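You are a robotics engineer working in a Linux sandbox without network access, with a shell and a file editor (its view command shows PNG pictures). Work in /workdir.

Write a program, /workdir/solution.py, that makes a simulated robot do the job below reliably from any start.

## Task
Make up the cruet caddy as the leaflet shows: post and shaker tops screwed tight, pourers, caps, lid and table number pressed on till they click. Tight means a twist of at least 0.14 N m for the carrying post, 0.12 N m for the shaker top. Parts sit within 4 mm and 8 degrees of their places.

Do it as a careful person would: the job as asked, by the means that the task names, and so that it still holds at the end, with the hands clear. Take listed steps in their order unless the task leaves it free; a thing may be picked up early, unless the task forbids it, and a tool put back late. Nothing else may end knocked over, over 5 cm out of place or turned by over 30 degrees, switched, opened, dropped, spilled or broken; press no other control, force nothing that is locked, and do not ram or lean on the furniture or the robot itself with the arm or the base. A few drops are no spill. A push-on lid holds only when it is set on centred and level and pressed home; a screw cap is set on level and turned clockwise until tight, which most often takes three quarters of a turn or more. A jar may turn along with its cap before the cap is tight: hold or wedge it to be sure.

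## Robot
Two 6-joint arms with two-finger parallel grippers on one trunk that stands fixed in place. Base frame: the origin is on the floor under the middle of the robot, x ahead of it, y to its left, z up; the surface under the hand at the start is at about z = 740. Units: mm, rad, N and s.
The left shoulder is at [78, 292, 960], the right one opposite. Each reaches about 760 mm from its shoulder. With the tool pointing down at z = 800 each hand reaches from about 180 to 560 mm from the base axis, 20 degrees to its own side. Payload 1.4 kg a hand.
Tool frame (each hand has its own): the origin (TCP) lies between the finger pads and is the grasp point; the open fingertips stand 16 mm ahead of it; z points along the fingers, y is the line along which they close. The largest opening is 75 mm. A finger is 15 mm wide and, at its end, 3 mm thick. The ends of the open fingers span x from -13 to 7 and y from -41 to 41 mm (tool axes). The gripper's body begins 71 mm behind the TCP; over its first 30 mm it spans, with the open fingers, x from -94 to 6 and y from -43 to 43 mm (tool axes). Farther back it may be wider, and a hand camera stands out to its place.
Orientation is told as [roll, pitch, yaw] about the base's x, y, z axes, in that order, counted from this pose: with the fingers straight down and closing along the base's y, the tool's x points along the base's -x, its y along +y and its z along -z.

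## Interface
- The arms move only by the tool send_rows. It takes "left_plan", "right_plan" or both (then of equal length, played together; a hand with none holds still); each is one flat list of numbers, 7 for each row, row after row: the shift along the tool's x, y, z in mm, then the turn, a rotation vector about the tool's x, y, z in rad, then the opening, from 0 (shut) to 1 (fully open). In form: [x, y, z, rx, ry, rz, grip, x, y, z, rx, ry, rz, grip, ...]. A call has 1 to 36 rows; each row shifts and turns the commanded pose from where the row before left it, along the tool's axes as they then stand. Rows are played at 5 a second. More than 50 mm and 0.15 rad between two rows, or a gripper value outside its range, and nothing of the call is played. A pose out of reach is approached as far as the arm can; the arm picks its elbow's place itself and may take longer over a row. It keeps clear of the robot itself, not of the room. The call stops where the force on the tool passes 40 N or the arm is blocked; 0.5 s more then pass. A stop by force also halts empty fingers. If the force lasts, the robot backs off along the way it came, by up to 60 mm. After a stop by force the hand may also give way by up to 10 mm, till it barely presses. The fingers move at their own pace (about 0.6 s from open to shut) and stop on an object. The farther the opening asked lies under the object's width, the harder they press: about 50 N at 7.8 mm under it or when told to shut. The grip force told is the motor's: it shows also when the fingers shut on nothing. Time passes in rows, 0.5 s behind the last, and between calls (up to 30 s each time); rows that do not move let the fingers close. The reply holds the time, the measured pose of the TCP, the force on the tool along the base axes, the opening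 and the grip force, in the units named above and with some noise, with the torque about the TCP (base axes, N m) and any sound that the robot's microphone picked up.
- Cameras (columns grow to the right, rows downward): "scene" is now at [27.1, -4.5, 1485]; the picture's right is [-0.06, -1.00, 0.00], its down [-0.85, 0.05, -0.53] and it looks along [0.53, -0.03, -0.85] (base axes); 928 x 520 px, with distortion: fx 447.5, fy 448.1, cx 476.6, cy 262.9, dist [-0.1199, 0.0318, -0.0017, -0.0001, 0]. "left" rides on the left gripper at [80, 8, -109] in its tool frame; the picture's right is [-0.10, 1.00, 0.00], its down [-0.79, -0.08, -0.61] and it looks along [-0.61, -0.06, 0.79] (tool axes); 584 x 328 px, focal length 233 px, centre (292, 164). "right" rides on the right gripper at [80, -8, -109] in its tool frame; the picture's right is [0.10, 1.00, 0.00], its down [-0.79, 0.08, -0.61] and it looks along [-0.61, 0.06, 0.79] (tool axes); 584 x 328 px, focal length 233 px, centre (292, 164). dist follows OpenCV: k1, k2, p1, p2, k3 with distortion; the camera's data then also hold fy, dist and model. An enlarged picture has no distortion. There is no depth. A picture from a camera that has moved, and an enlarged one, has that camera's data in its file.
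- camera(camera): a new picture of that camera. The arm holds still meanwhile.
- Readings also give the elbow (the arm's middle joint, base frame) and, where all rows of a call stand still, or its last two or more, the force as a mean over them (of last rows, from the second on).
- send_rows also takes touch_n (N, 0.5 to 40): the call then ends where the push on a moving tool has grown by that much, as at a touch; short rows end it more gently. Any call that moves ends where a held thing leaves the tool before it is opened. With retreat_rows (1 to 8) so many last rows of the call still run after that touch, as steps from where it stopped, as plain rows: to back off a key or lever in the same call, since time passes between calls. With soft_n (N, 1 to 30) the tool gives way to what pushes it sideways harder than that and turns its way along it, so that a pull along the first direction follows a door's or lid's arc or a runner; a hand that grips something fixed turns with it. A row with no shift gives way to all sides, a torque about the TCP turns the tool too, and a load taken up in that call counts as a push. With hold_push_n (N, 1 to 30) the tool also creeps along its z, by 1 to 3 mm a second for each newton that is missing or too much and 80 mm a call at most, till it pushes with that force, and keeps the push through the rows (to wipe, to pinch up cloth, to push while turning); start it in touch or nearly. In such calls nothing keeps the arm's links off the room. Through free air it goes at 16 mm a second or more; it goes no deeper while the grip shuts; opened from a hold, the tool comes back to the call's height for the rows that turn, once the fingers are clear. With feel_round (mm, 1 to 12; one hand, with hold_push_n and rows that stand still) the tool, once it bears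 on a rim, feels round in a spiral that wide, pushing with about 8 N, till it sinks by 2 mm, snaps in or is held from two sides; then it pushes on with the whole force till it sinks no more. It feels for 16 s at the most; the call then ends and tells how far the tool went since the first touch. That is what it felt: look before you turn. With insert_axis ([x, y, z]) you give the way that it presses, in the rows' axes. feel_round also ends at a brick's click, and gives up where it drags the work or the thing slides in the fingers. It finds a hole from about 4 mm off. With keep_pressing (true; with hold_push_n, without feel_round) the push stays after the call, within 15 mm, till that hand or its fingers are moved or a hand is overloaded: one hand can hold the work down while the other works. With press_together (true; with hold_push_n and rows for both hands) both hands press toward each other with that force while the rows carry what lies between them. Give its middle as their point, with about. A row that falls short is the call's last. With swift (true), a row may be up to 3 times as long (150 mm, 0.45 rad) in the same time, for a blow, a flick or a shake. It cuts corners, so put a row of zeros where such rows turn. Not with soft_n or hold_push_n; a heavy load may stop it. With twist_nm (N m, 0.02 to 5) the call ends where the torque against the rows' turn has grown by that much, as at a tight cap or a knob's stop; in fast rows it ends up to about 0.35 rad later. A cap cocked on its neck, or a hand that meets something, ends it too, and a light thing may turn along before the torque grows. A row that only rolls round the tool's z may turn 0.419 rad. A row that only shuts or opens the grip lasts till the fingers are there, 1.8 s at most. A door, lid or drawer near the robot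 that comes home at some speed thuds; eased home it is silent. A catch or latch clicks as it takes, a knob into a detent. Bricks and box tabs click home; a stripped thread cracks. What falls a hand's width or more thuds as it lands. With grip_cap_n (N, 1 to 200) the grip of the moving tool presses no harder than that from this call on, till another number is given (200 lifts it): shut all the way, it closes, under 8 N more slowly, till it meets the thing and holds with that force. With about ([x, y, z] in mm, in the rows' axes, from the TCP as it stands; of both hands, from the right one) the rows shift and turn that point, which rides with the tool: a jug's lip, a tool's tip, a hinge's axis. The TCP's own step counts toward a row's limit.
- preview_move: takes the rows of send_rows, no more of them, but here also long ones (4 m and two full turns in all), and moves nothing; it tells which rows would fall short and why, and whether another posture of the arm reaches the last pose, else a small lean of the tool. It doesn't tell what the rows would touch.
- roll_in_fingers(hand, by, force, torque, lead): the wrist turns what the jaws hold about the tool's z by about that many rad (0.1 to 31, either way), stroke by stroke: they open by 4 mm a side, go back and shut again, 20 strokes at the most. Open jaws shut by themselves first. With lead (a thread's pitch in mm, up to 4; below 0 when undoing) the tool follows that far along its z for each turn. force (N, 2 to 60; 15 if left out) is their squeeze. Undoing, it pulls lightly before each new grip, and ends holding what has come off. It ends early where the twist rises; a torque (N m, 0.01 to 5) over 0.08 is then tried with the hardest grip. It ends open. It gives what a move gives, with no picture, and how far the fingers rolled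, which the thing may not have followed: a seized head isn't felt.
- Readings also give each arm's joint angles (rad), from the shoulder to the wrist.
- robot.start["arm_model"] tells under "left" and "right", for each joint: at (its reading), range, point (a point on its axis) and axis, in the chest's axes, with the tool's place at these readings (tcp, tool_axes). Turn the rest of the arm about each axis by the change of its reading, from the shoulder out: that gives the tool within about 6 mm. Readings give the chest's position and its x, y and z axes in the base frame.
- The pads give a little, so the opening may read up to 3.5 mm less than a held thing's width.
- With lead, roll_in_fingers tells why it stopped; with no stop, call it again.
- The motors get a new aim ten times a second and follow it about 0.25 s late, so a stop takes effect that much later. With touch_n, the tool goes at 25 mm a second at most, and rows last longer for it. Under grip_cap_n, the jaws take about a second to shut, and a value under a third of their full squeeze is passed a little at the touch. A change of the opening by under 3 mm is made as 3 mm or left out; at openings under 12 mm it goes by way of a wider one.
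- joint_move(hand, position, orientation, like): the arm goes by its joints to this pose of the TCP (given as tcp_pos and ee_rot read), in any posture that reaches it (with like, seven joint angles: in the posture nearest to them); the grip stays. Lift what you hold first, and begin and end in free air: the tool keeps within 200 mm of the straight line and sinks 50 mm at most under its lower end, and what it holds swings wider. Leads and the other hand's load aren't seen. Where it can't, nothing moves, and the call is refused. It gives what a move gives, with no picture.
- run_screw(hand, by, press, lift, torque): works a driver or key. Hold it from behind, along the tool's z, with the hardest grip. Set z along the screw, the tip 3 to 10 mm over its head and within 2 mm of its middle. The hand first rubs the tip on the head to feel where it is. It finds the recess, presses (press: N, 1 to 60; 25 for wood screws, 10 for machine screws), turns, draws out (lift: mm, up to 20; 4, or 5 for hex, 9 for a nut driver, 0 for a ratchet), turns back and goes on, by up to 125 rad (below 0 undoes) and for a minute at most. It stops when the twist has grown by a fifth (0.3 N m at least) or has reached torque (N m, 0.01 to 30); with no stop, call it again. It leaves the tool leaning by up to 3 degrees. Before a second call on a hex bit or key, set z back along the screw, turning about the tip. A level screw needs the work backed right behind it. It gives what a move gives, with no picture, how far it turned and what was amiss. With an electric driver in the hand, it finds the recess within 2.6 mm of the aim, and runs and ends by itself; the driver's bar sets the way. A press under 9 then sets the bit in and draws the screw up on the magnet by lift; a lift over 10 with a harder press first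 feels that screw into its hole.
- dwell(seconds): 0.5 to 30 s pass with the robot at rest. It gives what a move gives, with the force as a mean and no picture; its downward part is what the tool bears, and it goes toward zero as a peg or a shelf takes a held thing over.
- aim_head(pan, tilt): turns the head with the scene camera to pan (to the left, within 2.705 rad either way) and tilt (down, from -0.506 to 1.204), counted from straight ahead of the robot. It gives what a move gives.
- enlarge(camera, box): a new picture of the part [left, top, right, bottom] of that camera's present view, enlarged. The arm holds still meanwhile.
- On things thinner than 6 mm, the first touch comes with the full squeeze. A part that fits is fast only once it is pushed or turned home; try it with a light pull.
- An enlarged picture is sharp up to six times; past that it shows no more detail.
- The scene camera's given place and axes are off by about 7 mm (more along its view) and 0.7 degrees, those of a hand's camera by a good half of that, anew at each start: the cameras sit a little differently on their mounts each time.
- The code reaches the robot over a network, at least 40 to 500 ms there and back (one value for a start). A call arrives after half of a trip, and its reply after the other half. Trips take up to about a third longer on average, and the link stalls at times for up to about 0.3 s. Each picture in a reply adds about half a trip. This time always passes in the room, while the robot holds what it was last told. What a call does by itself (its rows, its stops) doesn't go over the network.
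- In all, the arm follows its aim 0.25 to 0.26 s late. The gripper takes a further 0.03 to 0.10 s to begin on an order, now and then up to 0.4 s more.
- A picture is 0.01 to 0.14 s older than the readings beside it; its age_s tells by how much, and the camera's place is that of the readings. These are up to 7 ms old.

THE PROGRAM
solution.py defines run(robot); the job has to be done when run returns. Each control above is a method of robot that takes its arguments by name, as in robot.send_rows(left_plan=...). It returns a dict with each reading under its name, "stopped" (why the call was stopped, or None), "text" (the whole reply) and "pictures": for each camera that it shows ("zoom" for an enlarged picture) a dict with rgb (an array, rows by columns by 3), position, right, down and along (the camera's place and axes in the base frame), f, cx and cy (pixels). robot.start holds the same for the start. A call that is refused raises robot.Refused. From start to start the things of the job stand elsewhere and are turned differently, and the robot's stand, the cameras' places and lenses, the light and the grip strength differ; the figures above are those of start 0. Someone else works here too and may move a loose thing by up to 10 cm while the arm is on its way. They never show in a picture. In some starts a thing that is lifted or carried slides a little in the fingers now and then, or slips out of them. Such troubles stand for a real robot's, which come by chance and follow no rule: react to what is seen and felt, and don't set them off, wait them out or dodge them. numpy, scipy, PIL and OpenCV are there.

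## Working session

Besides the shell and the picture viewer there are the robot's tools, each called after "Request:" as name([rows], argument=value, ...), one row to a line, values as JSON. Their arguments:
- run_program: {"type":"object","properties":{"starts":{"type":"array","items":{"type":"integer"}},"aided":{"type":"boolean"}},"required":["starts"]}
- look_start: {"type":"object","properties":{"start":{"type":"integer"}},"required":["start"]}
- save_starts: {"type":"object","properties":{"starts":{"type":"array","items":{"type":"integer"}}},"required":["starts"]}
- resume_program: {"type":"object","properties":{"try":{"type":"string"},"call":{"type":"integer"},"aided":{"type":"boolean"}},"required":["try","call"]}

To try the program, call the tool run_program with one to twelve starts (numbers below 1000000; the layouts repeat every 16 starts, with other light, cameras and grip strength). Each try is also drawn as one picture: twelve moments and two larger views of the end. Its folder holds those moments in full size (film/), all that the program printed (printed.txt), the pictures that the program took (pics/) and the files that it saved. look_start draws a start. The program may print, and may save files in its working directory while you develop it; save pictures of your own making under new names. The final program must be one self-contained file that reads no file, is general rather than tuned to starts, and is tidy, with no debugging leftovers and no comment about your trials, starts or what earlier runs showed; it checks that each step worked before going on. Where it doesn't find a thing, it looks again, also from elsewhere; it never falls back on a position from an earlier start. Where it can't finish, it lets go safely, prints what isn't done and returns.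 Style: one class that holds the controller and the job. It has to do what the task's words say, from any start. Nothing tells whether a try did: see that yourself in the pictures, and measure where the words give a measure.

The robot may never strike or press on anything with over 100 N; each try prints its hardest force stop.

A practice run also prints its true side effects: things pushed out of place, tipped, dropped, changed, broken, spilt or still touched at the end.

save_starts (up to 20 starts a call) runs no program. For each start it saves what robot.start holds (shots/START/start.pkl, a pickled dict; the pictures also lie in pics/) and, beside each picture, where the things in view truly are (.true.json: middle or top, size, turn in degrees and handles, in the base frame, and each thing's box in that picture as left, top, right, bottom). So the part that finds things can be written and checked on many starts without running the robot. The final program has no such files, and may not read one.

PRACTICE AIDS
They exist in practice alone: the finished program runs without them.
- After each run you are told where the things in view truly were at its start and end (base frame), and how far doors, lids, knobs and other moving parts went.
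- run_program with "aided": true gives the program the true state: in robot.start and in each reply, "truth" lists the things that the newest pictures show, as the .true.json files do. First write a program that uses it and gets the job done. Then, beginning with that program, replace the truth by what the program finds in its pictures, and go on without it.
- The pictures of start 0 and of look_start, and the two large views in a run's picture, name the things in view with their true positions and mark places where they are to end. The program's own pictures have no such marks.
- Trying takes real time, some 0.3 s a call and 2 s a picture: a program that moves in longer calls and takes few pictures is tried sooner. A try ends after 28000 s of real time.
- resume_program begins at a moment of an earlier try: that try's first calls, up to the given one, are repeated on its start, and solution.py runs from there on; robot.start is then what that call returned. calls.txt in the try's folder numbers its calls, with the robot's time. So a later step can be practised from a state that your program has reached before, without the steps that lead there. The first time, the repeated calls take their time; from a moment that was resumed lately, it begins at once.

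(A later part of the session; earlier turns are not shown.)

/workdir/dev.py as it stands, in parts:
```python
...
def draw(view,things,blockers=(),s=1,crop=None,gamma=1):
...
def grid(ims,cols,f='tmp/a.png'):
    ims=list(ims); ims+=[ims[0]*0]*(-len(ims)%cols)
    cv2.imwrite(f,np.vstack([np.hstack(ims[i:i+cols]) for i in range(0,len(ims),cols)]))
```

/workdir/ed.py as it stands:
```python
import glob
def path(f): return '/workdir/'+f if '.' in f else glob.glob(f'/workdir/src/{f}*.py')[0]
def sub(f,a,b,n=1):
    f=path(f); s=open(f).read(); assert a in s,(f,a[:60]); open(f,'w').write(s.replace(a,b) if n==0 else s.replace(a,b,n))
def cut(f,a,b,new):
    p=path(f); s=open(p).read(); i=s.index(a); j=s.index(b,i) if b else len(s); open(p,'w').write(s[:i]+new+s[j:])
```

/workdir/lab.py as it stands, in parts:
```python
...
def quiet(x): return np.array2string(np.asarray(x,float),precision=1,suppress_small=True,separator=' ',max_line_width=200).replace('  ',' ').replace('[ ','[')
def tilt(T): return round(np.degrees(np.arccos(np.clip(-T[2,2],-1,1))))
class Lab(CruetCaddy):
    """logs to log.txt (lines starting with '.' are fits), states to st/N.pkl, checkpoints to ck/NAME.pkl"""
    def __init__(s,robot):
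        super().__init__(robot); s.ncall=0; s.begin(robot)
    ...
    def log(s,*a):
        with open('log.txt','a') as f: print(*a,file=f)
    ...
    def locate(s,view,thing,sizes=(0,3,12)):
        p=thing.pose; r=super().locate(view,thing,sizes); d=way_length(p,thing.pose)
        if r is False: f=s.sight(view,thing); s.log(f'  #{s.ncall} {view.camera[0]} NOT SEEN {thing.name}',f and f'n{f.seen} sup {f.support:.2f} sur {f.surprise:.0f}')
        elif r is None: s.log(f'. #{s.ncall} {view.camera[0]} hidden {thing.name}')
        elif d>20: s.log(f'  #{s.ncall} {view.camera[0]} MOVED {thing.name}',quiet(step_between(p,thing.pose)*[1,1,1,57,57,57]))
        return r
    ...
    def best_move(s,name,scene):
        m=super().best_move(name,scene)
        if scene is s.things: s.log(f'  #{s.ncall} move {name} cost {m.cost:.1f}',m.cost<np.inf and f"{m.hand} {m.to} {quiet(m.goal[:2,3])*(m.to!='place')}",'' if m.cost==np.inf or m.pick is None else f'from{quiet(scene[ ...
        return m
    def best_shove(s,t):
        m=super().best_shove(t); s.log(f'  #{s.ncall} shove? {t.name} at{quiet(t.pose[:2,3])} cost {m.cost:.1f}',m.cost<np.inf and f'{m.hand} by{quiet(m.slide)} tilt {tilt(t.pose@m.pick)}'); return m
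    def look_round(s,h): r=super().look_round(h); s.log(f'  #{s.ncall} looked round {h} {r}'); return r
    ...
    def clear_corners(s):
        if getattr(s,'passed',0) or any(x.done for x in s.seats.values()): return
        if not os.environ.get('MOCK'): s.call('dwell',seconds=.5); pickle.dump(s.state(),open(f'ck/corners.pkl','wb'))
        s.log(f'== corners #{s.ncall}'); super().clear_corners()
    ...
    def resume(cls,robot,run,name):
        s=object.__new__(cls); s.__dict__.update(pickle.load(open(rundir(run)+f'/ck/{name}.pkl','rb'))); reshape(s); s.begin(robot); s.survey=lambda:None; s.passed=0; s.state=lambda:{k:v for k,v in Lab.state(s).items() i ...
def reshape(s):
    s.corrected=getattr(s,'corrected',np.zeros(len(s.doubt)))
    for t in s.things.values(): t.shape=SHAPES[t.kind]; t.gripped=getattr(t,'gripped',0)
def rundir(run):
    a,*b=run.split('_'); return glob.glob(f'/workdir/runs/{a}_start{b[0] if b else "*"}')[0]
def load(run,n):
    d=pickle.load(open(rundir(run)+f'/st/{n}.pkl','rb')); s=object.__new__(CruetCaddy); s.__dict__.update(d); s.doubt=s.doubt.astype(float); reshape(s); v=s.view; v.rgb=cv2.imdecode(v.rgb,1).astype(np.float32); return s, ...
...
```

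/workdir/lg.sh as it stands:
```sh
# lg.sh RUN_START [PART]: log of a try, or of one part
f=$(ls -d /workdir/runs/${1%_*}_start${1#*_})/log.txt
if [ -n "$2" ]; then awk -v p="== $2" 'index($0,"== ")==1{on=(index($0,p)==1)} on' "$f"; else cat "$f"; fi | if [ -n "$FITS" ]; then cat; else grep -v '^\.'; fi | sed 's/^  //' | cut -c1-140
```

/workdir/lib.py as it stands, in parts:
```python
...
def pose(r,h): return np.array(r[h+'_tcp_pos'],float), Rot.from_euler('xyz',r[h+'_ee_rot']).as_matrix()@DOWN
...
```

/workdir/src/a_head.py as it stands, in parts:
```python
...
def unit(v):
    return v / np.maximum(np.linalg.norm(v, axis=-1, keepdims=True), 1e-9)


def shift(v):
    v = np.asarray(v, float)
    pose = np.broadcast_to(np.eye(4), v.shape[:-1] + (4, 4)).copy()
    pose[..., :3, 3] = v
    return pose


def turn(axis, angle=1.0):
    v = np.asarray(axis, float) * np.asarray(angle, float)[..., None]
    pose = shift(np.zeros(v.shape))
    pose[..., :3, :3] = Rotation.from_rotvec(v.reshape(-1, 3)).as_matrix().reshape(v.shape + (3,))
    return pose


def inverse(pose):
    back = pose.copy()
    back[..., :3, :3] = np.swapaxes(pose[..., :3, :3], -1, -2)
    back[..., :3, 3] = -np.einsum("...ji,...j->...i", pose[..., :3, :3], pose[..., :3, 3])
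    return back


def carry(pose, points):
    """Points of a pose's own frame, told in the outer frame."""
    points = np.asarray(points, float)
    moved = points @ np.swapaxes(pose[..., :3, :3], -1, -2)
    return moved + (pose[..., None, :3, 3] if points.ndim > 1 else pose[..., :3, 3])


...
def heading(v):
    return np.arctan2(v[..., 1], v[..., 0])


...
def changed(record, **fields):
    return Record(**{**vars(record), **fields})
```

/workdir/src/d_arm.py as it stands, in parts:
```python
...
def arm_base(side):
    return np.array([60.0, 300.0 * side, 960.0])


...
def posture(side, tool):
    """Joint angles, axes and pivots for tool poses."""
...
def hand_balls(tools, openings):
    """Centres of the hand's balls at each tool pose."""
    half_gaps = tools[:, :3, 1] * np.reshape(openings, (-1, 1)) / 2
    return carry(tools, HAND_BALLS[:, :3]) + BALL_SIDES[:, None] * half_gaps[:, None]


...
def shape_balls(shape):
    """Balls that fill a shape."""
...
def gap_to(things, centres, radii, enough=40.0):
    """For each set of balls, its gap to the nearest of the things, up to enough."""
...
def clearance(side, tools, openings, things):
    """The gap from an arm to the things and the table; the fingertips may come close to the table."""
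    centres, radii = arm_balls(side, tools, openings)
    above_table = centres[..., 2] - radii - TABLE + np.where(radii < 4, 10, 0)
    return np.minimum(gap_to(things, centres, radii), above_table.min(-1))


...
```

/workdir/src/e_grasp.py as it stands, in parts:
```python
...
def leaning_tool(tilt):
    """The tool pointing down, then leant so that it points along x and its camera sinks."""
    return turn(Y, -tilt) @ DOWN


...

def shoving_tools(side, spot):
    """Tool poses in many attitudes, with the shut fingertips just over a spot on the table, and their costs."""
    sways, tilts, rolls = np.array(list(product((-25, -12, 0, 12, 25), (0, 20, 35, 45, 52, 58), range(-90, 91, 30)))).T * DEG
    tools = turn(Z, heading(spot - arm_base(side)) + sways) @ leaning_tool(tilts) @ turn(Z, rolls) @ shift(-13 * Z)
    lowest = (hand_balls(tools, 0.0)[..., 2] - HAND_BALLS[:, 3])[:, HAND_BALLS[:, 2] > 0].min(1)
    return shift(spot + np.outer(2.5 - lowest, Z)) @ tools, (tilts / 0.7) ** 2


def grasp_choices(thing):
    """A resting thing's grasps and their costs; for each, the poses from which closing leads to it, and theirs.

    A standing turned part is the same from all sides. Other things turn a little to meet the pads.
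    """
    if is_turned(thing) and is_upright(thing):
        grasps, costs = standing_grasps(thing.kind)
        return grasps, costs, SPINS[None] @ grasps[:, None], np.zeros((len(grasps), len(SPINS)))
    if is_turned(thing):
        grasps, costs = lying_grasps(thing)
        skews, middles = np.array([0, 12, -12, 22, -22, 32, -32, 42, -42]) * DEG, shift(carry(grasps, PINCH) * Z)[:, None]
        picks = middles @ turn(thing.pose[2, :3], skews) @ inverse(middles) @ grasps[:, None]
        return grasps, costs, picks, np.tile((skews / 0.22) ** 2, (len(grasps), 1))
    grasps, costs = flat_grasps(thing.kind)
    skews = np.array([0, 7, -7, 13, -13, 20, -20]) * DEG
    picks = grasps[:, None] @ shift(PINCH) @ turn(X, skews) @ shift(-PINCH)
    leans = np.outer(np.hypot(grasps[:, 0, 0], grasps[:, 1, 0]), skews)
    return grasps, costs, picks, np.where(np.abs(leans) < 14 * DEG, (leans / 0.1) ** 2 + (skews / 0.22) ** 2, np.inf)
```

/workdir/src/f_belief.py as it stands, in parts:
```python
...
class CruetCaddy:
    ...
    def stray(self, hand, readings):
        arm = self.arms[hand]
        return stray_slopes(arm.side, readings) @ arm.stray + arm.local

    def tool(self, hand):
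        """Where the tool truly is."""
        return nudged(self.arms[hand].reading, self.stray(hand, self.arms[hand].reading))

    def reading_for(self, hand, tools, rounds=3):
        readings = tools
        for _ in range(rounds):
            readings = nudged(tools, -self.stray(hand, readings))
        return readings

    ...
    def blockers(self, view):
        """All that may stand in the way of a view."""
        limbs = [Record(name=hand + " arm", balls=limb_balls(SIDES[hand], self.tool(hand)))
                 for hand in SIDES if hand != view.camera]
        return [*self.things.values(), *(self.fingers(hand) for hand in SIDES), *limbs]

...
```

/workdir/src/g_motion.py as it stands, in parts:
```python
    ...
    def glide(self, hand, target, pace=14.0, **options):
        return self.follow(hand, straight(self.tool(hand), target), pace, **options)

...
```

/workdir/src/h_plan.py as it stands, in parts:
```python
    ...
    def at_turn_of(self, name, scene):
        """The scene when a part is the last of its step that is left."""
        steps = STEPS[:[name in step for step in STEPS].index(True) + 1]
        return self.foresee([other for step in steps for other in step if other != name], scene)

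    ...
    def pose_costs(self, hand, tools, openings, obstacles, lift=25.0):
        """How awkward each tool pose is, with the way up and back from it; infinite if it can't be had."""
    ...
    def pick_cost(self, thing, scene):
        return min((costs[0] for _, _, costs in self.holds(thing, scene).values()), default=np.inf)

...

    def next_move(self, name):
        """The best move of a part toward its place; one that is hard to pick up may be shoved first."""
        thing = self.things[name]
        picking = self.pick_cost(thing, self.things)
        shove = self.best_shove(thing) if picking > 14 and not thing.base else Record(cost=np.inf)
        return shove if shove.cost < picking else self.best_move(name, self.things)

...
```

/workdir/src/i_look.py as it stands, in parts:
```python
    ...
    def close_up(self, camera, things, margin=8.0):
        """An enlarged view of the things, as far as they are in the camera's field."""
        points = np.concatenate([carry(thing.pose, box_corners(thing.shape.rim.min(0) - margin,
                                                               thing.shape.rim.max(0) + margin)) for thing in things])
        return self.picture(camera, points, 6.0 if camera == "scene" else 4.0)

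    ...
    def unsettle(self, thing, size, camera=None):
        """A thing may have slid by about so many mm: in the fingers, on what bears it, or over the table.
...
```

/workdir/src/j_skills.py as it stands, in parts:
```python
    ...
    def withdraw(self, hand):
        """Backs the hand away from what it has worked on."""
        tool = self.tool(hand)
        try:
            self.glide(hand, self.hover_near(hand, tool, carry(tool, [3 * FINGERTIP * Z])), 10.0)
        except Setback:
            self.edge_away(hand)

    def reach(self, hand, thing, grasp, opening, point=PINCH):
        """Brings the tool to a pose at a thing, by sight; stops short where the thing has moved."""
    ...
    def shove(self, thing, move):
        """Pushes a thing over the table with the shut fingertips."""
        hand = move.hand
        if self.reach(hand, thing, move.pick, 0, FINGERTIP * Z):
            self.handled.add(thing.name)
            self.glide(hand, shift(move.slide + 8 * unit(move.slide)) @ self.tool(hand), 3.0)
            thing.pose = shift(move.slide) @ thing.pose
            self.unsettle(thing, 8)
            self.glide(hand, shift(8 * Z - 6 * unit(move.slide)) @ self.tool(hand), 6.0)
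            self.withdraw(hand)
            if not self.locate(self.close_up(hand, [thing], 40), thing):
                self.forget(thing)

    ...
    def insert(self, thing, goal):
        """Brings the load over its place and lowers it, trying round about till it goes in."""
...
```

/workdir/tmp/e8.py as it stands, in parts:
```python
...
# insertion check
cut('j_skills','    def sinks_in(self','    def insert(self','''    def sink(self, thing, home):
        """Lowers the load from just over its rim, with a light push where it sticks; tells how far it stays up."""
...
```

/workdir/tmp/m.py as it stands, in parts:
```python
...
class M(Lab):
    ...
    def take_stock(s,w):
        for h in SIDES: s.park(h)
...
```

Request:
run_program(starts=[38,35,52,61], aided=true)

```text
start 38: the program ran to its end; ended at 1680 s after 1367 calls; force stops 0; side effects: none; picture: runs/048_start38/film.png
truly, at the start (base frame, mm): cruet caddy block middle [471.0, 55.0, 761.0], turned -95.0 degrees; ceramic oil cruet middle [537.0, 281.0, 796.0], turned 42.0 degrees; ceramic vinegar cruet middle [435.0, 466.0, 796.0], turned -70.0 degrees; salt shaker middle [314.0, 261.0, 771.0], turned 142.0 degrees; pepper shaker middle [614.0, 384.0, 771.0], turned 83.0 degrees; toothpick pot middle [605.0, 135.0, 774.0], turned 21.0 degrees; napkin pack middle [341.0, -347.0, 782.0], turned -171.0 degrees; tapas menu middle [655.0, -107.0, 806.0], turned -104.0 degrees; carrying post middle [566.0, -353.0, 818.0], turned -88.0 degrees; table number middle [479.0, -162.0, 752.0], turned -10.0 degrees; steel pourer middle [760.0, -226.0, 751.0], turned 147.0 degrees; pourer cap middle [389.0, -439.0, 747.0], turned 161.0 degrees; steel pourer middle [572.0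, -155.0, 751.0], turned 88.0 degrees; pourer cap middle [491.0, -440.0, 747.0], turned 117.0 degrees; shaker top middle [672.0, 74.0, 749.0], turned -112.0 degrees; shaker top middle [413.0, 288.0, 749.0], turned -89.0 degrees
truly, at the end (base frame, mm): cruet caddy block middle [472.0, 55.0, 761.0], turned -95.0 degrees; ceramic oil cruet middle [486.0, 130.0, 808.0], turned 5.0 degrees; ceramic vinegar cruet middle [474.0, -20.0, 808.0], turned -179.0 degrees; salt shaker middle [424.0, 136.0, 783.0], turned 24.0 degrees; pepper shaker middle [410.0, -16.0, 783.0], turned 25.0 degrees; toothpick pot middle [419.0, 58.0, 786.0], turned 81.0 degrees; napkin pack middle [536.0, 106.0, 794.0], turned 85.0 degrees; tapas menu middle [527.0, -7.0, 814.0], turned -95.0 degrees; carrying post middle [480.0, 54.0, 844.0], turned -34.0 degrees; table number middle [480.0, 54.0, 919.0], turned 16.0 degrees; steel pourer middle [771.0, -208.0, 751.0], turned 56.0 degrees; pourer cap middle [389.0, -439.0, 747.0], turned 161.0 degrees; steel pourer middle [474.0, -20.0, 878.0], turned -161.0 degrees; pourer cap middle [474.0, -20.0, 901.0], turned 141.0 degrees; shaker top middle [410.0, -16.0, 811.0], turned -133.0 degrees; shaker top middle [424.0, 136.0, 811.0], turned 26.0 degrees
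pourer 2: no hand can bring the pourer 2 to its place
pourer 2: no hand can bring the pourer 2 to its place
pourer 2: no hand can bring the pourer 2 to its place
pourer 2: no hand can bring the pourer 2 to its place
pourer 2: no hand can bring the pourer 2 to its place
pourer 2: no hand can bring the pourer 2 to its place
pourer 2: no hand can bring the pourer 2 to its place
pourer 2: no hand can bring the pourer 2 to its place
pourer 2: no hand can bring the pourer 2 to its place
pourer 2: no hand can bring the pourer 2 to its place
Not done: pourer 2, cap 2

start 35: the program ran to its end; ended at 2062 s after 1520 calls; force stops 0; side effects: none; picture: runs/048_start35/film.png
truly, at the start (base frame, mm): cruet caddy block middle [465.0, 210.0, 761.0], turned -90.0 degrees; ceramic oil cruet middle [287.0, 424.0, 796.0], turned -164.0 degrees; ceramic vinegar cruet middle [600.0, 523.0, 796.0], turned 75.0 degrees; salt shaker middle [410.0, 507.0, 771.0], turned -47.0 degrees; pepper shaker middle [290.0, 222.0, 771.0], turned 30.0 degrees; toothpick pot middle [618.0, 270.0, 774.0], turned -23.0 degrees; napkin pack middle [639.0, 55.0, 782.0], turned -94.0 degrees; tapas menu middle [552.0, 6.0, 806.0], turned -109.0 degrees; carrying post middle [427.0, -198.0, 818.0], turned -72.0 degrees; table number middle [520.0, -328.0, 752.0], turned 4.0 degrees; steel pourer middle [318.0, 122.0, 751.0], turned 118.0 degrees; pourer cap middle [474.0, -11.0, 747.0], turned 164.0 degrees; steel pourer middle [651.0, -93.0, 751.0], turned -157.0 degrees; pourer cap middle [590.0, -122.0, 747.0], turned 81.0 degrees; shaker top middle [423.0, 392.0, 749.0], turned 119.0 degrees; toothpick pot lid middle [545.0, 450.0, 755.0], turned -163.0 degrees
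truly, at the end (base frame, mm): cruet caddy block middle [465.0, 210.0, 761.0], turned -90.0 degrees; ceramic oil cruet middle [473.0, 284.0, 808.0], turned 72.0 degrees; ceramic vinegar cruet middle [474.0, 136.0, 808.0], turned 93.0 degrees; salt shaker middle [411.0, 285.0, 783.0], turned 75.0 degrees; pepper shaker middle [412.0, 137.0, 783.0], turned -56.0 degrees; toothpick pot middle [411.0, 210.0, 786.0], turned 21.0 degrees; napkin pack middle [525.0, 268.0, 794.0], turned -90.0 degrees; tapas menu middle [526.0, 154.0, 814.0], turned -90.0 degrees; carrying post middle [473.0, 210.0, 844.0], turned -24.0 degrees; table number middle [473.0, 210.0, 919.0], turned -167.0 degrees; steel pourer middle [474.0, 136.0, 878.0], turned -141.0 degrees; pourer cap middle [473.0, 284.0, 901.0], turned 109.0 degrees; steel pourer middle [473.0, 284.0, 878.0], turned 168.0 degrees; pourer cap middle [474.0, 136.0, 901.0], turned -111.0 degrees; shaker top middle [411.0, 285.0, 811.0], turned 85.0 degrees; shaker top middle [412.0, 137.0, 811.0], turned -53.0 degrees
The caddy is made up.

start 52: the program ran to its end; ended at 2326 s after 1678 calls; force stops 0; side effects: none; picture: runs/048_start52/film.png
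truly, at the start (base frame, mm): cruet caddy block middle [521.0, 164.0, 761.0], turned -88.0 degrees; ceramic oil cruet middle [531.0, 464.0, 796.0], turned -157.0 degrees; ceramic vinegar cruet middle [636.0, 520.0, 796.0], turned 48.0 degrees; salt shaker middle [660.0, 367.0, 771.0], turned 31.0 degrees; pepper shaker middle [351.0, 536.0, 771.0], turned 109.0 degrees; toothpick pot middle [442.0, 343.0, 774.0], turned -78.0 degrees; napkin pack middle [356.0, 243.0, 782.0], turned 73.0 degrees; tapas menu middle [658.0, 33.0, 806.0], turned -78.0 degrees; carrying post middle [497.0, -239.0, 818.0], turned -67.0 degrees; table number middle [369.0, -195.0, 752.0], turned -137.0 degrees; steel pourer middle [574.0, -15.0, 751.0], turned -177.0 degrees; pourer cap middle [411.0, -17.0, 747.0], turned -48.0 degrees; steel pourer middle [589.0, -195.0, 751.0], turned -16.0 degrees; pourer cap middle [317.0, 88.0, 747.0], turned -174.0 degrees; shaker top middle [688.0, 251.0, 749.0], turned -123.0 degrees; shaker top middle [519.0, 337.0, 749.0], turned 28.0 degrees
truly, at the end (base frame, mm): cruet caddy block middle [522.0, 165.0, 761.0], turned -88.0 degrees; ceramic oil cruet middle [528.0, 239.0, 808.0], turned 155.0 degrees; ceramic vinegar cruet middle [532.0, 91.0, 808.0], turned 66.0 degrees; salt shaker middle [465.0, 239.0, 783.0], turned -4.0 degrees; pepper shaker middle [470.0, 86.0, 783.0], turned -21.0 degrees; toothpick pot middle [469.0, 164.0, 786.0], turned 126.0 degrees; napkin pack middle [581.0, 226.0, 794.0], turned -88.0 degrees; tapas menu middle [590.0, 109.0, 814.0], turned -88.0 degrees; carrying post middle [530.0, 165.0, 844.0], turned -43.0 degrees; table number middle [530.0, 165.0, 919.0], turned -92.0 degrees; steel pourer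 middle [528.0, 239.0, 878.0], turned 101.0 degrees; pourer cap middle [527.0, 239.0, 902.0], turned -148.0 degrees; steel pourer middle [532.0, 91.0, 878.0], turned -157.0 degrees; pourer cap middle [532.0, 91.0, 901.0], turned -139.0 degrees; shaker top middle [470.0, 86.0, 811.0], turned -135.0 degrees; shaker top middle [465.0, 239.0, 811.0], turned -142.0 degrees
The caddy is made up.

start 61: the program ran to its end; ended at 1980 s after 1482 calls; force stops 0; side effects: none; picture: runs/048_start61/film.png
truly, at the start (base frame, mm): cruet caddy block middle [457.0, 2.0, 761.0], turned -91.0 degrees; ceramic oil cruet middle [469.0, 219.0, 796.0], turned 48.0 degrees; ceramic vinegar cruet middle [436.0, 357.0, 796.0], turned -2.0 degrees; salt shaker middle [575.0, 189.0, 771.0], turned -126.0 degrees; pepper shaker middle [668.0, 275.0, 771.0], turned 9.0 degrees; toothpick pot middle [315.0, 425.0, 774.0], turned 174.0 degrees; napkin pack middle [641.0, 6.0, 782.0], turned -106.0 degrees; tapas menu middle [597.0, -193.0, 806.0], turned -77.0 degrees; carrying post middle [476.0, -402.0, 818.0], turned -82.0 degrees; table number middle [369.0, -315.0, 752.0], turned 142.0 degrees; steel pourer middle [355.0, -196.0, 751.0], turned -34.0 degrees; pourer cap middle [446.0, -192.0, 747.0], turned 126.0 degrees; steel pourer middle [645.0, -86.0, 751.0], turned -73.0 degrees; pourer cap middle [558.0, -277.0, 747.0], turned 165.0 degrees; shaker top middle [306.0, -47.0, 749.0], turned -66.0 degrees; shaker top middle [582.0, 76.0, 749.0], turned -169.0 degrees
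truly, at the end (base frame, mm): cruet caddy block middle [444.0, -23.0, 761.0], turned -97.0 degrees; ceramic oil cruet middle [462.0, 50.0, 808.0], turned 12.0 degrees; ceramic vinegar cruet middle [444.0, -99.0, 808.0], turned -90.0 degrees; salt shaker middle [398.0, 59.0, 783.0], turned -137.0 degrees; pepper shaker middle [382.0, -90.0, 783.0], turned -48.0 degrees; toothpick pot middle [390.0, -17.0, 786.0], turned 11.0 degrees; napkin pack middle [512.0, 26.0, 794.0], turned 84.0 degrees; tapas menu middle [499.0, -86.0, 814.0], turned 83.0 degrees; carrying post middle [452.0, -24.0, 844.0], turned -25.0 degrees; table number middle [452.0, -24.0, 919.0], turned -176.0 degrees; steel pourer middle [462.0, 50.0, 878.0], turned -153.0 degrees; pourer cap middle [462.0, 50.0, 901.0], turned 159.0 degrees; steel pourer middle [444.0, -99.0, 878.0], turned 67.0 degrees; pourer cap middle [444.0, -99.0, 901.0], turned 145.0 degrees; shaker top middle [398.0, 59.0, 811.0], turned -118.0 degrees; shaker top middle [382.0, -90.0, 811.0], turned -163.0 degrees
The caddy is made up.
```

```bash
cd /workdir; rm -rf runs/*/pics; ./lg.sh 048_38 | awk '/^== menu/{exit} 1' | head -50; ./lg.sh 048_38 | grep -n 'pourer 2' | head -30
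```

```text
#13 scan scene: found most missing []
#25 looked round left 5
#38 looked round right 5
== corners #40
#40 drag False
#40 shove? pourer 2 at[775.6 -243.5] cost inf False
== post #41 clock 103 real 197
#48 move post cost 1.3 right place  from[560.2 -356.9] tilt 40 z119
#57 grip w26.5
#59 move post cost 0.0 right place  
#80 lowered left 0.9 F[0.2, 0.9, 8.6] off[0.4 1.3 -1.4] 0deg tilt 40
#86 inspected post off[-0.3 0.2 -0.1] 0deg true-est[5.5 2.8 0.1] tilt 0
#86 arc left 170deg tilt 20
#104 twist 0.2 f12 to 170  M0.06 F[-6.2, 1.1, 13.7]
#113 twist 0.2 f12 to 340  M0.08 F[-6.9, 1.0, 15.5]
#121 twist 0.2 f12 to 510  M0.06 F[-3.6, 1.0, 16.5]
#129 twist 0.2 f12 to 680  M0.11 F[-6.1, 1.3, 14.4]
#139 twist 0.2 f12 to 851  M0.06 F[-6.5, 3.5, 14.7]
#148 twist 0.2 f12 to 1021  M0.08 F[-5.4, 1.4, 16.1]
#157 twist 0.2 f12 to 1192  M0.12 F[-5.8, 2.5, 15.3]
#166 twist 0.2 f12 to 1361  M0.08 F[-5.2, 2.8, 16.5]
#175 twist 0.2 f12 to 1439 TIGHT M0.09 F[-2.0, 0.2, 3.4]
#185 twist 0.3 f12 to 1440 TIGHT M-0.07 F[-7.3, 5.6, -0.4]
#192 inspected post off[0.2 0.2 -3.7] 0deg true-est[6.2 3.4 -0.4] tilt 0
== number #193 clock 346 real 378
#201 move number cost 3.1 right place  from[473.1 -165.4] tilt 40 z15
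#209 grip w30.9
#211 move number cost 1.5 right place  
#221 witness at 311 angle 112
#241 lowered left 2.4 F[0.4, -0.6, 10.2] off[0.6 0.9 -0.7] 0deg tilt 41
#242 heard snap
#243 pressed 20: peak 13.9 went[0.2 -0.7 0.1]
#249 inspected number off[0.1 0.2 -0. ] 0deg true-est[5.3 2.8 -0.3] tilt 0
6:#40 shove? pourer 2 at[775.6 -243.5] cost inf False
84:== pourer 2 #608 clock 813 real 850
85:#617 shove? pourer 2 at[775.2 -244.8] cost 29.0 right by[-29.2 58.1  0. ] tilt 58
86:#628 r NOT SEEN pourer 2 n94 sup 0.31 sur 13
87:#647 scan scene: found ['pourer 2'] missing []
88:#647 shove? pourer 2 at[786.4 -227.4] cost inf False
89:#647 move pourer 2 cost inf False 
90:#647 RECOVER no hand can bring the pourer 2 to its place
91:#654 shove? pourer 2 at[786.6 -227. ] cost inf False
92:#654 move pourer 2 cost inf False 
93:#654 RECOVER no hand can bring the pourer 2 to its place
94:#661 shove? pourer 2 at[786.6 -227. ] cost inf False
95:#661 move pourer 2 cost inf False 
96:#661 RECOVER no hand can bring the pourer 2 to its place
98:#688 shove? pourer 2 at[786.7 -226.9] cost inf False
99:#688 move pourer 2 cost inf False 
100:#688 RECOVER no hand can bring the pourer 2 to its place
101:#695 shove? pourer 2 at[786.7 -226.9] cost inf False
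102:#695 move pourer 2 cost inf False 
103:#695 RECOVER no hand can bring the pourer 2 to its place
104:#702 shove? pourer 2 at[786.7 -226.9] cost inf False
105:#702 move pourer 2 cost inf False 
106:#702 RECOVER no hand can bring the pourer 2 to its place
107:#709 shove? pourer 2 at[786.8 -226.9] cost inf False
108:#709 move pourer 2 cost inf False 
109:#709 RECOVER no hand can bring the pourer 2 to its place
111:#736 shove? pourer 2 at[786.8 -226.9] cost inf False
112:#736 move pourer 2 cost inf False 
113:#736 RECOVER no hand can bring the pourer 2 to its place
114:#743 shove? pourer 2 at[786.8 -226.9] cost inf False
```

```bash
cd /workdir && cat > tmp/e9.py <<'EOF'
from ed import *
cut('e_grasp','def shoving_tools','def grasp_choices','''def shoving_tools(side, spot):
    """Tool poses in many attitudes, with the shut fingertips' lowest point at a spot, and their costs."""
    sways, tilts, rolls = np.array(list(product((-24, -12, 0, 12, 24), (0, 20, 35, 45, 52, 58, 64), range(-108, 109, 27)))).T * DEG
    tools = turn(Z, heading(spot - arm_base(side)) + sways) @ leaning_tool(tilts) @ turn(Z, rolls) @ shift(-13 * Z)
    lowest = (hand_balls(tools, 0.0)[..., 2] - HAND_BALLS[:, 3])[:, HAND_BALLS[:, 2] > 0].min(1)
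    return shift(spot - np.outer(lowest, Z)) @ tools, (tilts / 0.7) ** 2


''')
cut('h_plan','    def best_shove','    def next_move','''    def shove_starts(self, hand, thing, way):
        """The handiest tool poses from which a push meets a part's thickest piece, their free runs and their costs.

        Behind a low part the fingertips may stay higher, which lets them reach farther.
        """
        balls = shape_balls(thing.shape)
        radius = balls[:, 3].max()
        core = carry(thing.pose, balls[balls[:, 3] == radius, :3])
        top, behind = core[:, 2].max() + radius - TABLE, np.max((core.mean(0) - core) @ way) + radius
        heights = (2.5, 0.45 * top, 0.68 * top) if top < 35 else (2.5,)
        tools, costs = shoving_tools(SIDES[hand], np.array([*core.mean(0)[:2], TABLE]))
        offsets = np.array([height * Z - (behind + gap) * way for height, gap in product(heights, (5, 13, 24, 36))])
        tools = shift(offsets)[:, None] @ tools
        costs = costs + offsets[:, 2:] / 8 + self.pose_costs(hand, tools, 0.0, self.things.values(), 15.0)
        best, runs = np.argsort(costs.ravel())[:40], np.arange(0, 60, 4)
        tools, costs = tools.reshape(-1, 4, 4)[best], costs.ravel()[best]
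        touches = np.array([clearance(SIDES[hand], shift(run * way) @ tools, 0.0, [thing]) < -1 for run in runs])
        runs = runs[touches.argmax(0)]
        inward = unit((arm_base(SIDES[hand]) - core.mean(0)) * [1, 1, 0])
        return tools, runs, np.where(touches.any(0), costs + runs / 15 + 5 * (1 - inward @ way), np.inf)

    def best_shove(self, thing):
        """The cheapest push over the table to where a part is easier to pick up."""
        others = [other for other in self.things.values() if other is not thing]
        balls, best = shape_balls(thing.shape), Record(cost=np.inf)
        centres = carry(thing.pose, balls[:, :3])
        for way in (turn(Z, heading(thing.pose[:3, 2])) @ SPINS[::3])[:, :3, 0]:
            starts = {}
            for length in (35, 65, 100):
                gaps = gap_to(others, centres + np.linspace(0, length + 15, 12)[:, None, None] * way, balls[:, 3])
                if gaps.min() < min(gaps[0] - 1.5, 3):
                    break
                after = 4 + length / 20 + self.pick_cost(changed(thing, pose=shift(length * way) @ thing.pose), self.things)
                for hand in SIDES if after < best.cost else ():
                    tools, runs, costs = starts[hand] = starts.get(hand) or self.shove_starts(hand, thing, way)
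                    along = shift(np.outer([0.3, 0.7, 1], runs + length)[..., None] * way) @ tools
                    costs = costs + after + 0.5 * self.pose_costs(hand, along, 0.0, others, 0.0).max(0)
                    i = costs.argmin()
                    if costs[i] < best.cost:
                        best = Record(cost=costs[i], hand=hand, pick=inverse(thing.pose) @ tools[i], run=runs[i],
                                      slide=length * way, to="shove")
        return best

''')
sub('j_skills','shift(move.slide + 8 * unit(move.slide))','shift(move.slide + move.run * unit(move.slide))')
sub('lab.py','''by{quiet(m.slide)} tilt''','''by{quiet(m.slide)} run {m.run} z{carry(t.pose@m.pick,16*Z)[2]-740:.0f} tilt''')
EOF
./py tmp/e9.py; cat > tmp/t5.py <<'EOF'
from lab import *
s=object.__new__(CruetCaddy); s.__dict__.update(pickle.load(open(rundir('048_38')+'/ck/pourer 2.pkl','rb'))); reshape(s)
t=s.things['pourer 2']; P=t.pose.copy(); mid=shift(carry(P,16*Z))
print(quiet(mid[:3,3]), quiet(s.stray('right',mid@leaning_tool(1.0))*[1,1,1,57,57,57]))
for dx in (0,12,24):
  for a in (0,45,90,135,180,-90):
    t.pose=shift(dx*X)@mid@turn(Z,a*DEG)@inverse(mid)@P
    t0=time.time(); pc=s.pick_cost(t,s.things); m=s.best_shove(t)
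    if m.cost<np.inf:
        T=t.pose@m.pick; arm=posture(-1,s.reading_for('right',T))
        print(dx,a,f'pick {pc:.0f} shove {m.cost:.1f}',quiet(m.slide),'run',m.run,'tip',quiet(carry(T,16*Z)-carry(t.pose,16*Z)),'tilt',tilt(T),'roll',round(arm.angles[5]*57),'stretch',round(float(arm.stretch)),f'{time.time()-t0:.1f}s')
    else: print(dx,a,pc,'inf')
EOF
./py tmp/t5.py
```

```text
[761.5 -235.8 751.5] [-12.2 -5.2  9.  2.  -2.4  0.4]
0 0 pick inf shove 31.1 [-28.9 58.2  0. ] run 16 tip [19. -32.5  2.2] tilt 64 roll -83 stretch 497 1.5s
0 45 pick inf shove 26.0 [-43.  48.8  0. ] run 8 tip [19.5 -18.6  7.5] tilt 64 roll -84 stretch 497 1.8s
0 90 pick inf shove 37.8 [-55.3 -83.3  0. ] run 16 tip [22.6 30.9 7.5] tilt 64 roll 85 stretch 505 1.5s
0 135 pick inf shove 73.8 [-75. -66.1  0. ] run 8 tip [20.7 17.6 7.2] tilt 58 roll 86 stretch 511 1.0s
0 180 pick inf shove 32.6 [-55.3 -83.3  0. ] run 8 tip [15.6 21.6 7.5] tilt 64 roll 85 stretch 497 1.4s
0 -90 pick inf shove 41.6 [-55.3 -83.3  0. ] run 8 tip [15.8 20.7 7.5] tilt 64 roll 85 stretch 497 1.4s
12 0 pick inf shove 49.3 [-55.3 -83.3  0. ] run 8 tip [16.7 20.8 7.5] tilt 64 roll 85 stretch 509 1.3s
12 45 pick inf shove 42.9 [-43.  48.8  0. ] run 8 tip [19.5 -18.6  7.5] tilt 64 roll -84 stretch 509 1.3s
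12 90 inf inf
12 135 inf inf
12 180 pick inf shove 62.2 [-55.3 -83.3  0. ] run 8 tip [15.6 21.6 7.5] tilt 64 roll 85 stretch 508 1.1s
12 -90 inf inf
24 0 inf inf
24 45 inf inf
24 90 inf inf
24 135 inf inf
24 180 inf inf
24 -90 inf inf
```

```bash
cd /workdir && cat > tmp/e9.py <<'EOF'
from ed import *
sub('e_grasp','(0, 20, 35, 45, 52, 58, 64)','(0, 20, 35, 45, 52, 58, 63, 68)')
sub('e_grasp','def grasp_choices','''def thickest(thing):
    """The middles of the balls that fill a thing's thickest piece, and their radius."""
    balls = shape_balls(thing.shape)
    return carry(thing.pose, balls[balls[:, 3] == balls[:, 3].max(), :3]), balls[:, 3].max()


def first_touch(tools, thing, way):
    """How far the shut hand goes along a way till it meets a thing's thickest piece, and how squarely (0 to 1)."""
    centres, radius = thickest(thing)
    offsets = (centres[:, None] - hand_balls(tools, 0.0)[:, None]).reshape(len(tools), -1, 3)
    sums, along = np.tile(HAND_BALLS[:, 3] + radius, len(centres)), offsets @ way
    depths = np.sqrt(np.maximum(sums ** 2 + along ** 2 - np.sum(offsets ** 2, -1), 0)) * (along > 0)
    runs = np.where(depths > 0, along - depths, 99)
    return runs.min(1), (depths / sums)[np.arange(len(tools)), runs.argmin(1)]


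def grasp_choices''')
cut('h_plan','    def shove_starts','    def next_move','''    def is_free_to_slide(self, thing, slide):
        balls, others = shape_balls(thing.shape), [other for other in self.things.values() if other is not thing]
        gaps = gap_to(others, carry(thing.pose, balls[:, :3]) + np.linspace(0, 1, 12)[:, None, None] * slide, balls[:, 3])
        return gaps.min() > min(gaps[0] - 1.5, 3)

    def stroke_starts(self, hand, thing, spots, way):
        """The handiest poses with the fingertips at the spots that meet a part squarely along a way, their runs and costs."""
        tools, costs = (np.concatenate(parts) for parts in zip(*[shoving_tools(SIDES[hand], spot) for spot in spots]))
        costs = costs + self.pose_costs(hand, tools, 0.0, self.things.values(), 15.0)
        tools, costs = tools[np.argsort(costs)[:300]], np.sort(costs)[:300]
        runs, squareness = first_touch(tools, thing, way)
        costs += np.where(squareness > 0.75, 10 * (1 - squareness) + runs / 15, np.inf)
        best = np.argsort(costs)[:30]
        return tools[best], runs[best], costs[best]

    def best_stroke(self, hand, thing, tools, strokes, costs, **fields):
        """The cheapest of the fingertips' strokes from these poses."""
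        others = [other for other in self.things.values() if other is not thing]
        along = shift(np.array([0.3, 0.7, 1])[:, None, None] * strokes) @ tools
        costs = costs + 0.5 * self.pose_costs(hand, along, 0.0, others, 0.0).max(0)
        i = costs.argmin()
        return Record(cost=costs[i], hand=hand, pick=inverse(thing.pose) @ tools[i], stroke=strokes[i], to="shove", **fields)

    def pushes(self, thing):
        """Pushes over the table, from behind a part, to where it is easier to pick up."""
        centres, radius = thickest(thing)
        for way in (turn(Z, heading(thing.pose[:3, 2])) @ SPINS[::3])[:, :3, 0]:
            slides = [length * way for length in (35, 65, 100) if self.is_free_to_slide(thing, (length + 15) * way)]
            afters = [self.pick_cost(changed(thing, pose=shift(slide) @ thing.pose), self.things) for slide in slides]
            back = centres[(centres @ way).argmin()] * 0 + centres.mean(0) - np.max((centres.mean(0) - centres) @ way) * way
            spots = [[*(back - (radius + gap) * way)[:2], TABLE + 2.5] for gap in (7, 15, 30)]
            for hand in SIDES if min(afters, default=np.inf) < np.inf else ():
                tools, runs, costs = self.stroke_starts(hand, thing, np.array(spots), way)
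                costs += 4 - 4 * unit((arm_base(SIDES[hand]) - back) * [1, 1, 0]) @ way
                for slide, after in zip(slides, afters):
                    yield self.best_stroke(hand, thing, tools, slide + np.outer(runs, way),
                                           costs + after + 2 + slide @ way / 20, slide=slide, push=0.0)

    def draws(self, thing):
        """Strokes over the top of a far, low part; it follows, by half as much if it rolls."""
        centres, radius = thickest(thing)
        middle, top = centres.mean(0), centres[:, 2].max() + radius
        for hand, sway, beyond in product(SIDES, (0, -0.4, 0.4), (8, 13, 19, 26)):
            inward = (arm_base(SIDES[hand]) - middle) * [1, 1, 0]
            slide = beyond * carry(turn(Z, sway), unit(inward))
            if top < TABLE + 35 and 670 < np.linalg.norm(inward) < 790 and self.is_free_to_slide(thing, 2 * slide):
                tools, runs, costs = self.stroke_starts(hand, thing, [np.r_[(middle - slide)[:2], top + 8]], -Z)
                after = min(self.pick_cost(changed(thing, pose=shift(slide) @ thing.pose), self.things), 45 - beyond)
                yield self.best_stroke(hand, thing, shift(np.outer(5 - runs, Z)) @ tools, np.tile(2 * slide, (len(runs), 1)),
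                                       costs + after + abs(sway), slide=1.3 * slide, push=5.0)

    def best_shove(self, thing):
        return min([Record(cost=np.inf), *self.pushes(thing), *self.draws(thing)], key=lambda move: move.cost)

''')
sub('h_plan','centres[(centres @ way).argmin()] * 0 + ','')
cut('j_skills','''        """Pushes a thing over the table''','''            thing.pose = shift(move.slide)''','''        """Moves a thing over the table with the shut fingertips, which first come down on it if they are to push down."""
        hand = move.hand
        if self.reach(hand, thing, move.pick, 0, FINGERTIP * Z):
            self.handled.add(thing.name)
            if move.push:
                self.glide(hand, shift(-5 * Z) @ self.tool(hand), 2.0, force=-move.push * Z)
            self.glide(hand, shift(move.stroke) @ self.tool(hand), 3.0, force=-move.push * Z)
''')
sub('j_skills','shift(8 * Z - 6 * unit(move.slide))','shift(10 * Z - 6 * unit(move.slide) * (not move.push))')
sub('lab.py','run {m.run}','push {m.push}')
sub('tmp/t5.py',"'run',m.run","'push',m.push")
sub('tmp/t5.py',"(0,12,24)","(0,12,24,36)")
sub('tmp/t5.py',"(0,45,90,135,180,-90)","(0,90,180)")
EOF
./py tmp/e9.py; ./py tmp/t5.py
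```

```text
[761.5 -235.8 751.5] [-12.2 -5.2  9.  2.  -2.4  0.4]
0 0 pick inf shove 16.7 [-32.2 10.3  0. ] push 5.0 tip [28.1 -8.6 14.1] tilt 68 roll -84 stretch 500 1.4s
0 90 pick inf shove 25.2 [-32.2 10.2  0. ] push 5.0 tip [27.9 -7.7 14.1] tilt 68 roll -84 stretch 500 1.4s
0 180 pick inf shove 24.9 [-32.2 10.3  0. ] push 5.0 tip [27. -7.9 14.1] tilt 68 roll -84 stretch 499 1.4s
12 0 pick inf shove 37.0 [-21.8 -11.6  0. ] push 5.0 tip [20.  9.4 15.8] tilt 68 roll 86 stretch 505 1.2s
12 90 pick inf shove 36.9 [-21.8 -11.6  0. ] push 5.0 tip [19.8 10.3 15.8] tilt 68 roll 86 stretch 505 1.1s
12 180 pick inf shove 35.7 [-21.8 -11.6  0. ] push 5.0 tip [18.9 10.2 15.8] tilt 68 roll 86 stretch 504 1.2s
24 0 pick inf shove 52.9 [-9.9 3.2 0. ] push 5.0 tip [10.8 -2. 17.3] tilt 68 roll 86 stretch 506 1.1s
24 90 pick inf shove 52.5 [-9.9 3.2 0. ] push 5.0 tip [10.6 -1.1 17.3] tilt 68 roll 86 stretch 506 1.0s
24 180 pick inf shove 51.1 [-9.9 3.2 0. ] push 5.0 tip [9.7 -1.3 17.3] tilt 68 roll 86 stretch 505 1.0s
36 0 inf inf
36 90 inf inf
36 180 inf inf
```

```bash
cd /workdir && cat > tmp/e9.py <<'EOF'
from ed import *
sub('h_plan','def best_stroke(self, hand, thing, tools, strokes, costs, **fields):','def best_stroke(self, hand, thing, tools, strokes, costs, slide, dip):')
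sub('h_plan','''"""The cheapest of the fingertips' strokes from these poses."""''','''"""The cheapest of the strokes that the fingertips make from these poses, after a dip, to slide a part."""''')
sub('h_plan','* strokes) @ tools','* strokes - dip * Z) @ tools')
sub('h_plan','stroke=strokes[i], to="shove", **fields)','stroke=strokes[i], slide=slide,\n                      dip=dip, to="shove")')
sub('h_plan','slide=slide, push=0.0)','slide, 0.0)')
sub('h_plan','slide=1.3 * slide, push=5.0)','1.3 * slide, 5.0)')
cut('j_skills','''        """Moves a thing over the table with''','''            self.withdraw(hand)
            if not self.locate(self.close_up(hand, [thing], 40)''','''        """Moves a thing over the table with the shut fingertips: from behind it, or after a dip, pressing on its top."""
        hand, force = move.hand, -5.0 * Z * bool(move.dip)
        if self.reach(hand, thing, move.pick, 0, FINGERTIP * Z):
            self.handled.add(thing.name)
            for step in -move.dip * Z, move.stroke:
                self.glide(hand, shift(step) @ self.tool(hand), 3.0, force=force)
            thing.pose = shift(move.slide) @ thing.pose
            self.unsettle(thing, 8)
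            self.glide(hand, shift(10 * Z - 6 * unit(move.slide) * (not move.dip)) @ self.tool(hand), 6.0)
''')
sub('lab.py','push {m.push}','dip {m.dip}')
sub('tmp/t5.py',"m.push","m.dip")
EOF
./py tmp/e9.py; ./py tmp/t5.py | head -3; cat > solution.py <<'EOF'
import sys; sys.path.insert(0,'/workdir')
from lab import *
def run(robot):
    s=Lab.resume(robot,'048_38','corners')
    try:
        s.clear_corners(); s.take_stock(['pourer 2']); s.log(s.best_move('pourer 2',s.things).cost)
    finally: s.log(f'END #{s.ncall} clock {s.last["clock"]} real {time.time()-s.t0:.0f}')
EOF
```

```text
[761.5 -235.8 751.5] [-12.2 -5.2  9.  2.  -2.4  0.4]
0 0 pick inf shove 16.8 [-32.2 10.3  0. ] push 5.0 tip [28.1 -8.6 14.1] tilt 68 roll -84 stretch 500 1.5s
0 90 pick inf shove 25.3 [-32.2 10.2  0. ] push 5.0 tip [27.9 -7.7 14.1] tilt 68 roll -84 stretch 500 1.5s
```

Request:
resume_program(try="048_start38", call=40, aided=true)

```text
start 38: the program ran to its end; ended at 176 s after 54 calls; force stops 0; side effects: none; picture: runs/049_start38/film.png
truly, at the start (base frame, mm): cruet caddy block middle [471.0, 55.0, 761.0], turned -95.0 degrees; ceramic oil cruet middle [537.0, 281.0, 796.0], turned 42.0 degrees; ceramic vinegar cruet middle [435.0, 466.0, 796.0], turned -70.0 degrees; salt shaker middle [314.0, 261.0, 771.0], turned 142.0 degrees; pepper shaker middle [614.0, 384.0, 771.0], turned 83.0 degrees; toothpick pot middle [605.0, 135.0, 774.0], turned 21.0 degrees; napkin pack middle [341.0, -347.0, 782.0], turned -171.0 degrees; tapas menu middle [655.0, -107.0, 806.0], turned -104.0 degrees; carrying post middle [566.0, -353.0, 818.0], turned -88.0 degrees; table number middle [479.0, -162.0, 752.0], turned -10.0 degrees; steel pourer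 middle [760.0, -226.0, 751.0], turned 147.0 degrees; pourer cap middle [389.0, -439.0, 747.0], turned 161.0 degrees; steel pourer middle [572.0, -155.0, 751.0], turned 88.0 degrees; pourer cap middle [491.0, -440.0, 747.0], turned 117.0 degrees; shaker top middle [672.0, 74.0, 749.0], turned -112.0 degrees; shaker top middle [413.0, 288.0, 749.0], turned -89.0 degrees
truly, at the end (base frame, mm): cruet caddy block middle [471.0, 55.0, 761.0], turned -95.0 degrees; ceramic oil cruet middle [537.0, 281.0, 796.0], turned 42.0 degrees; ceramic vinegar cruet middle [435.0, 466.0, 796.0], turned -70.0 degrees; salt shaker middle [314.0, 261.0, 771.0], turned 142.0 degrees; pepper shaker middle [614.0, 384.0, 771.0], turned 83.0 degrees; toothpick pot middle [605.0, 135.0, 774.0], turned 21.0 degrees; napkin pack middle [341.0, -347.0, 782.0], turned -171.0 degrees; tapas menu middle [655.0, -107.0, 806.0], turned -104.0 degrees; carrying post middle [566.0, -353.0, 818.0], turned -88.0 degrees; table number middle [479.0, -162.0, 752.0], turned -10.0 degrees; steel pourer middle [722.0, -242.0, 751.0], turned 7.0 degrees; pourer cap middle [389.0, -439.0, 747.0], turned 161.0 degrees; steel pourer middle [572.0, -155.0, 751.0], turned 88.0 degrees; pourer cap middle [491.0, -440.0, 747.0], turned 117.0 degrees; shaker top middle [672.0, 74.0, 749.0], turned -112.0 degrees; shaker top middle [413.0, 288.0, 749.0], turned -89.0 degrees
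```

```bash
cd /workdir && FITS=1 ./lg.sh 049_38; ls runs/049_start38/st | sort -n | tr '\n' ' '; cat show.py
```

```text
== corners #41
#41 drag False
#41 shove? pourer 2 at[775.6 -243.5] cost 26.5 right by[-29.8 -16.  0. ] dip 5.0 z25 tilt 68
#41 early pourer 2 shove 26.5 False
. #48 s pourer 2: n130 sup 0.75 sur 1 size 1 d[2.4 -1. -2.5 -0. -0. -1.2]
#48 shove? pourer 2 at[775.6 -243.7] cost 26.6 right by[-29.8 -16.  0. ] dip 5.0 z25 tilt 68
#48 early pourer 2 shove 26.6 False
. #50 r hidden block
. #50 r hidden stand
. #51 r pourer 2: n127 sup 0.67 sur 2 size 0 d[1.9 2.  2.9 -0.1 -0.4 0.4]
. #53 r pourer 2: n194 sup 0.72 sur 5 size 0 d[-0.2 1.6 0.4 -0.2 -0.2 -0.1]
. #59 r pourer 2: n73 sup 0.74 sur 6 size 0 d[5.4 -6.3  0.9 -0.1 -0.1 -32. ]
#59 r MOVED pourer 2 [5.  -6.2  0.  -0.  -0. -31.9]
. #67 s pourer 2: n140 sup 0.71 sur 1 size 1 d[0.8 0.6 -1.9 -0.1 -0.1 -0.5]
#67 shove? pourer 2 at[749.7 -264.5] cost 23.5 right by[-33.7 -2.4  0. ] dip 5.0 z22 tilt 63
#67 early pourer 2 shove 23.5 False
. #69 r hidden block
. #69 r hidden stand
. #70 r pourer 2: n137 sup 0.76 sur 2 size 0 d[1.3 -0.4 -0.4 -0.4 -0.2 0.2]
. #72 r pourer 2: n177 sup 0.71 sur 1 size 3 d[-1.  0.8 0.9 -0.4 -0.2 0.2]
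. #79 r pourer 2: n87 sup 0.76 sur 4 size 0 d[5.4 -3.6  0.4 -0.2 -0. -17.5]
#79 r MOVED pourer 2 [5.4 -3.5  0.  -0.  0. -17.5]
. #87 s pourer 2: n145 sup 0.76 sur 1 size 1 d[0.8 -1.5 -1.8 -0. -0. -0.2]
#87 shove? pourer 2 at[719.9 -270.5] cost inf False
. #94 s pourer 2: n145 sup 0.75 sur 0 size 1 d[1.4 -0.6 -1.6 -0.1 -0.  0.1]
#94 move pourer 2 cost inf False 
inf
END #94 clock 171.2 real 77
47.pkl 48.pkl 50.pkl 51.pkl 53.pkl 59.pkl 66.pkl 67.pkl 69.pkl 70.pkl 72.pkl 79.pkl 86.pkl 87.pkl 93.pkl 94.pkl """show.py RUN[_START] n:thing,thing ... overlays fits (or with prefix ~ the prior belief) on logged picture n"""
from lab import *
ims=[]
for a in sys.argv[2:]:
    if a[0]=='@': sys.argv[1]=a[1:]; continue
    n,*names=a.split(':'); s,v=load(sys.argv[1],n); names=[x.replace('_',' ') for x in names[0].split(',')] if names and names[0] else []; F=[]
    for nm in names:
        if nm[0]=='~': F.append(s.things[nm[1:]]); continue
        f=s.sight(v,s.things[nm])
        if f: F.append(f); print(n,nm,f.seen,round(f.support,2),round(f.surprise,1),quiet(step_between(s.things[nm].pose,f.pose)*[1,1,1,57,57,57]))
    k=float(os.environ.get('K',1)); im=draw(v,F,s.blockers(v),s=k*584/v.size[0],gamma=.75)
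    ims.append(cv2.resize(im if v.camera=='scene' else im[::-1,::-1],(int(584*k),int(328*k))))
grid(ims,min(len(ims),int(os.environ.get('C',2))))
```

```bash
cd /workdir && cat > tmp/t6.py <<'EOF'
from lab import *
s,v=load('049_38',94); t=s.things['pourer 2']
print('mid',quiet(carry(t.pose,25*Z)),'axis',quiet(t.pose[:3,2]*100))
later=s.at_turn_of('pourer 2',s.things)
print(s.pick_cost(t,s.things),s.pick_cost(t,later),s.pick_cost(t,{}))
for n in s.things:
    if n!='pourer 2':
        c=s.pick_cost(t,{n:s.things[n]})
        if c>s.pick_cost(t,{})+1: print(n,c)
print(quiet(s.things['stand'].pose[:3,3]),quiet(s.things['stand'].pose[:3,0]*100))
for dx in range(0,-61,-15): print([round(s.pick_cost(changed(t,pose=shift([dx,dy,0])@t.pose),later)) if s.pick_cost(changed(t,pose=shift([dx,dy,0])@t.pose),later)<1e3 else 'inf' for dy in range(-45,61,15)])
grid([draw(v,[t],s.blockers(v),s=1,gamma=.75),draw(load('049_38',93)[1],[],[],s=.9)],1)
EOF
./py tmp/t6.py
```

```text
mid [716.9 -245.7 751.5] axis [-12.2 99.3 -0. ]
inf inf inf
[559. -302. 740.] [ 2.7 -100.   0. ]
['inf', 'inf', 'inf', 'inf', 'inf', 'inf', 'inf', 'inf']
['inf', 'inf', 'inf', 'inf', 'inf', 'inf', 'inf', 'inf']
[20, 19, 25, 35, 'inf', 'inf', 'inf', 'inf']
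[17, 14, 15, 15, 17, 24, 38, 'inf']
[10, 11, 13, 13, 14, 15, 18, 20]Traceback (most recent call last):
  File "/workdir/tmp/t6.py", line 12, in <module>
    grid([draw(v,[t],s.blockers(v),s=1,gamma=.75),draw(load('049_38',93)[1],[],[],s=.9)],1)
    ~~~~^^^^^^^^^^^^^^^^^^^^^^^^^^^^^^^^^^^^^^^^^^^^^^^^^^^^^^^^^^^^^^^^^^^^^^^^^^^^^^^^^^^
  File "/workdir/dev.py", line 22, in grid
    cv2.imwrite(f,np.vstack([np.hstack(ims[i:i+cols]) for i in range(0,len(ims),cols)]))
                  ~~~~~~~~~^^^^^^^^^^^^^^^^^^^^^^^^^^^^^^^^^^^^^^^^^^^^^^^^^^^^^^^^^^^^
    return _nx.concatenate(arrs, 0, dtype=dtype, casting=casting)
           ~~~~~~~~~~~~~~~^^^^^^^^^^^^^^^^^^^^^^^^^^^^^^^^^^^^^^^
ValueError: all the input array dimensions except for the concatenation axis must match exactly, but along dimension 1, the array at index 0 has size 928 and the array at index 1 has size 1764
```

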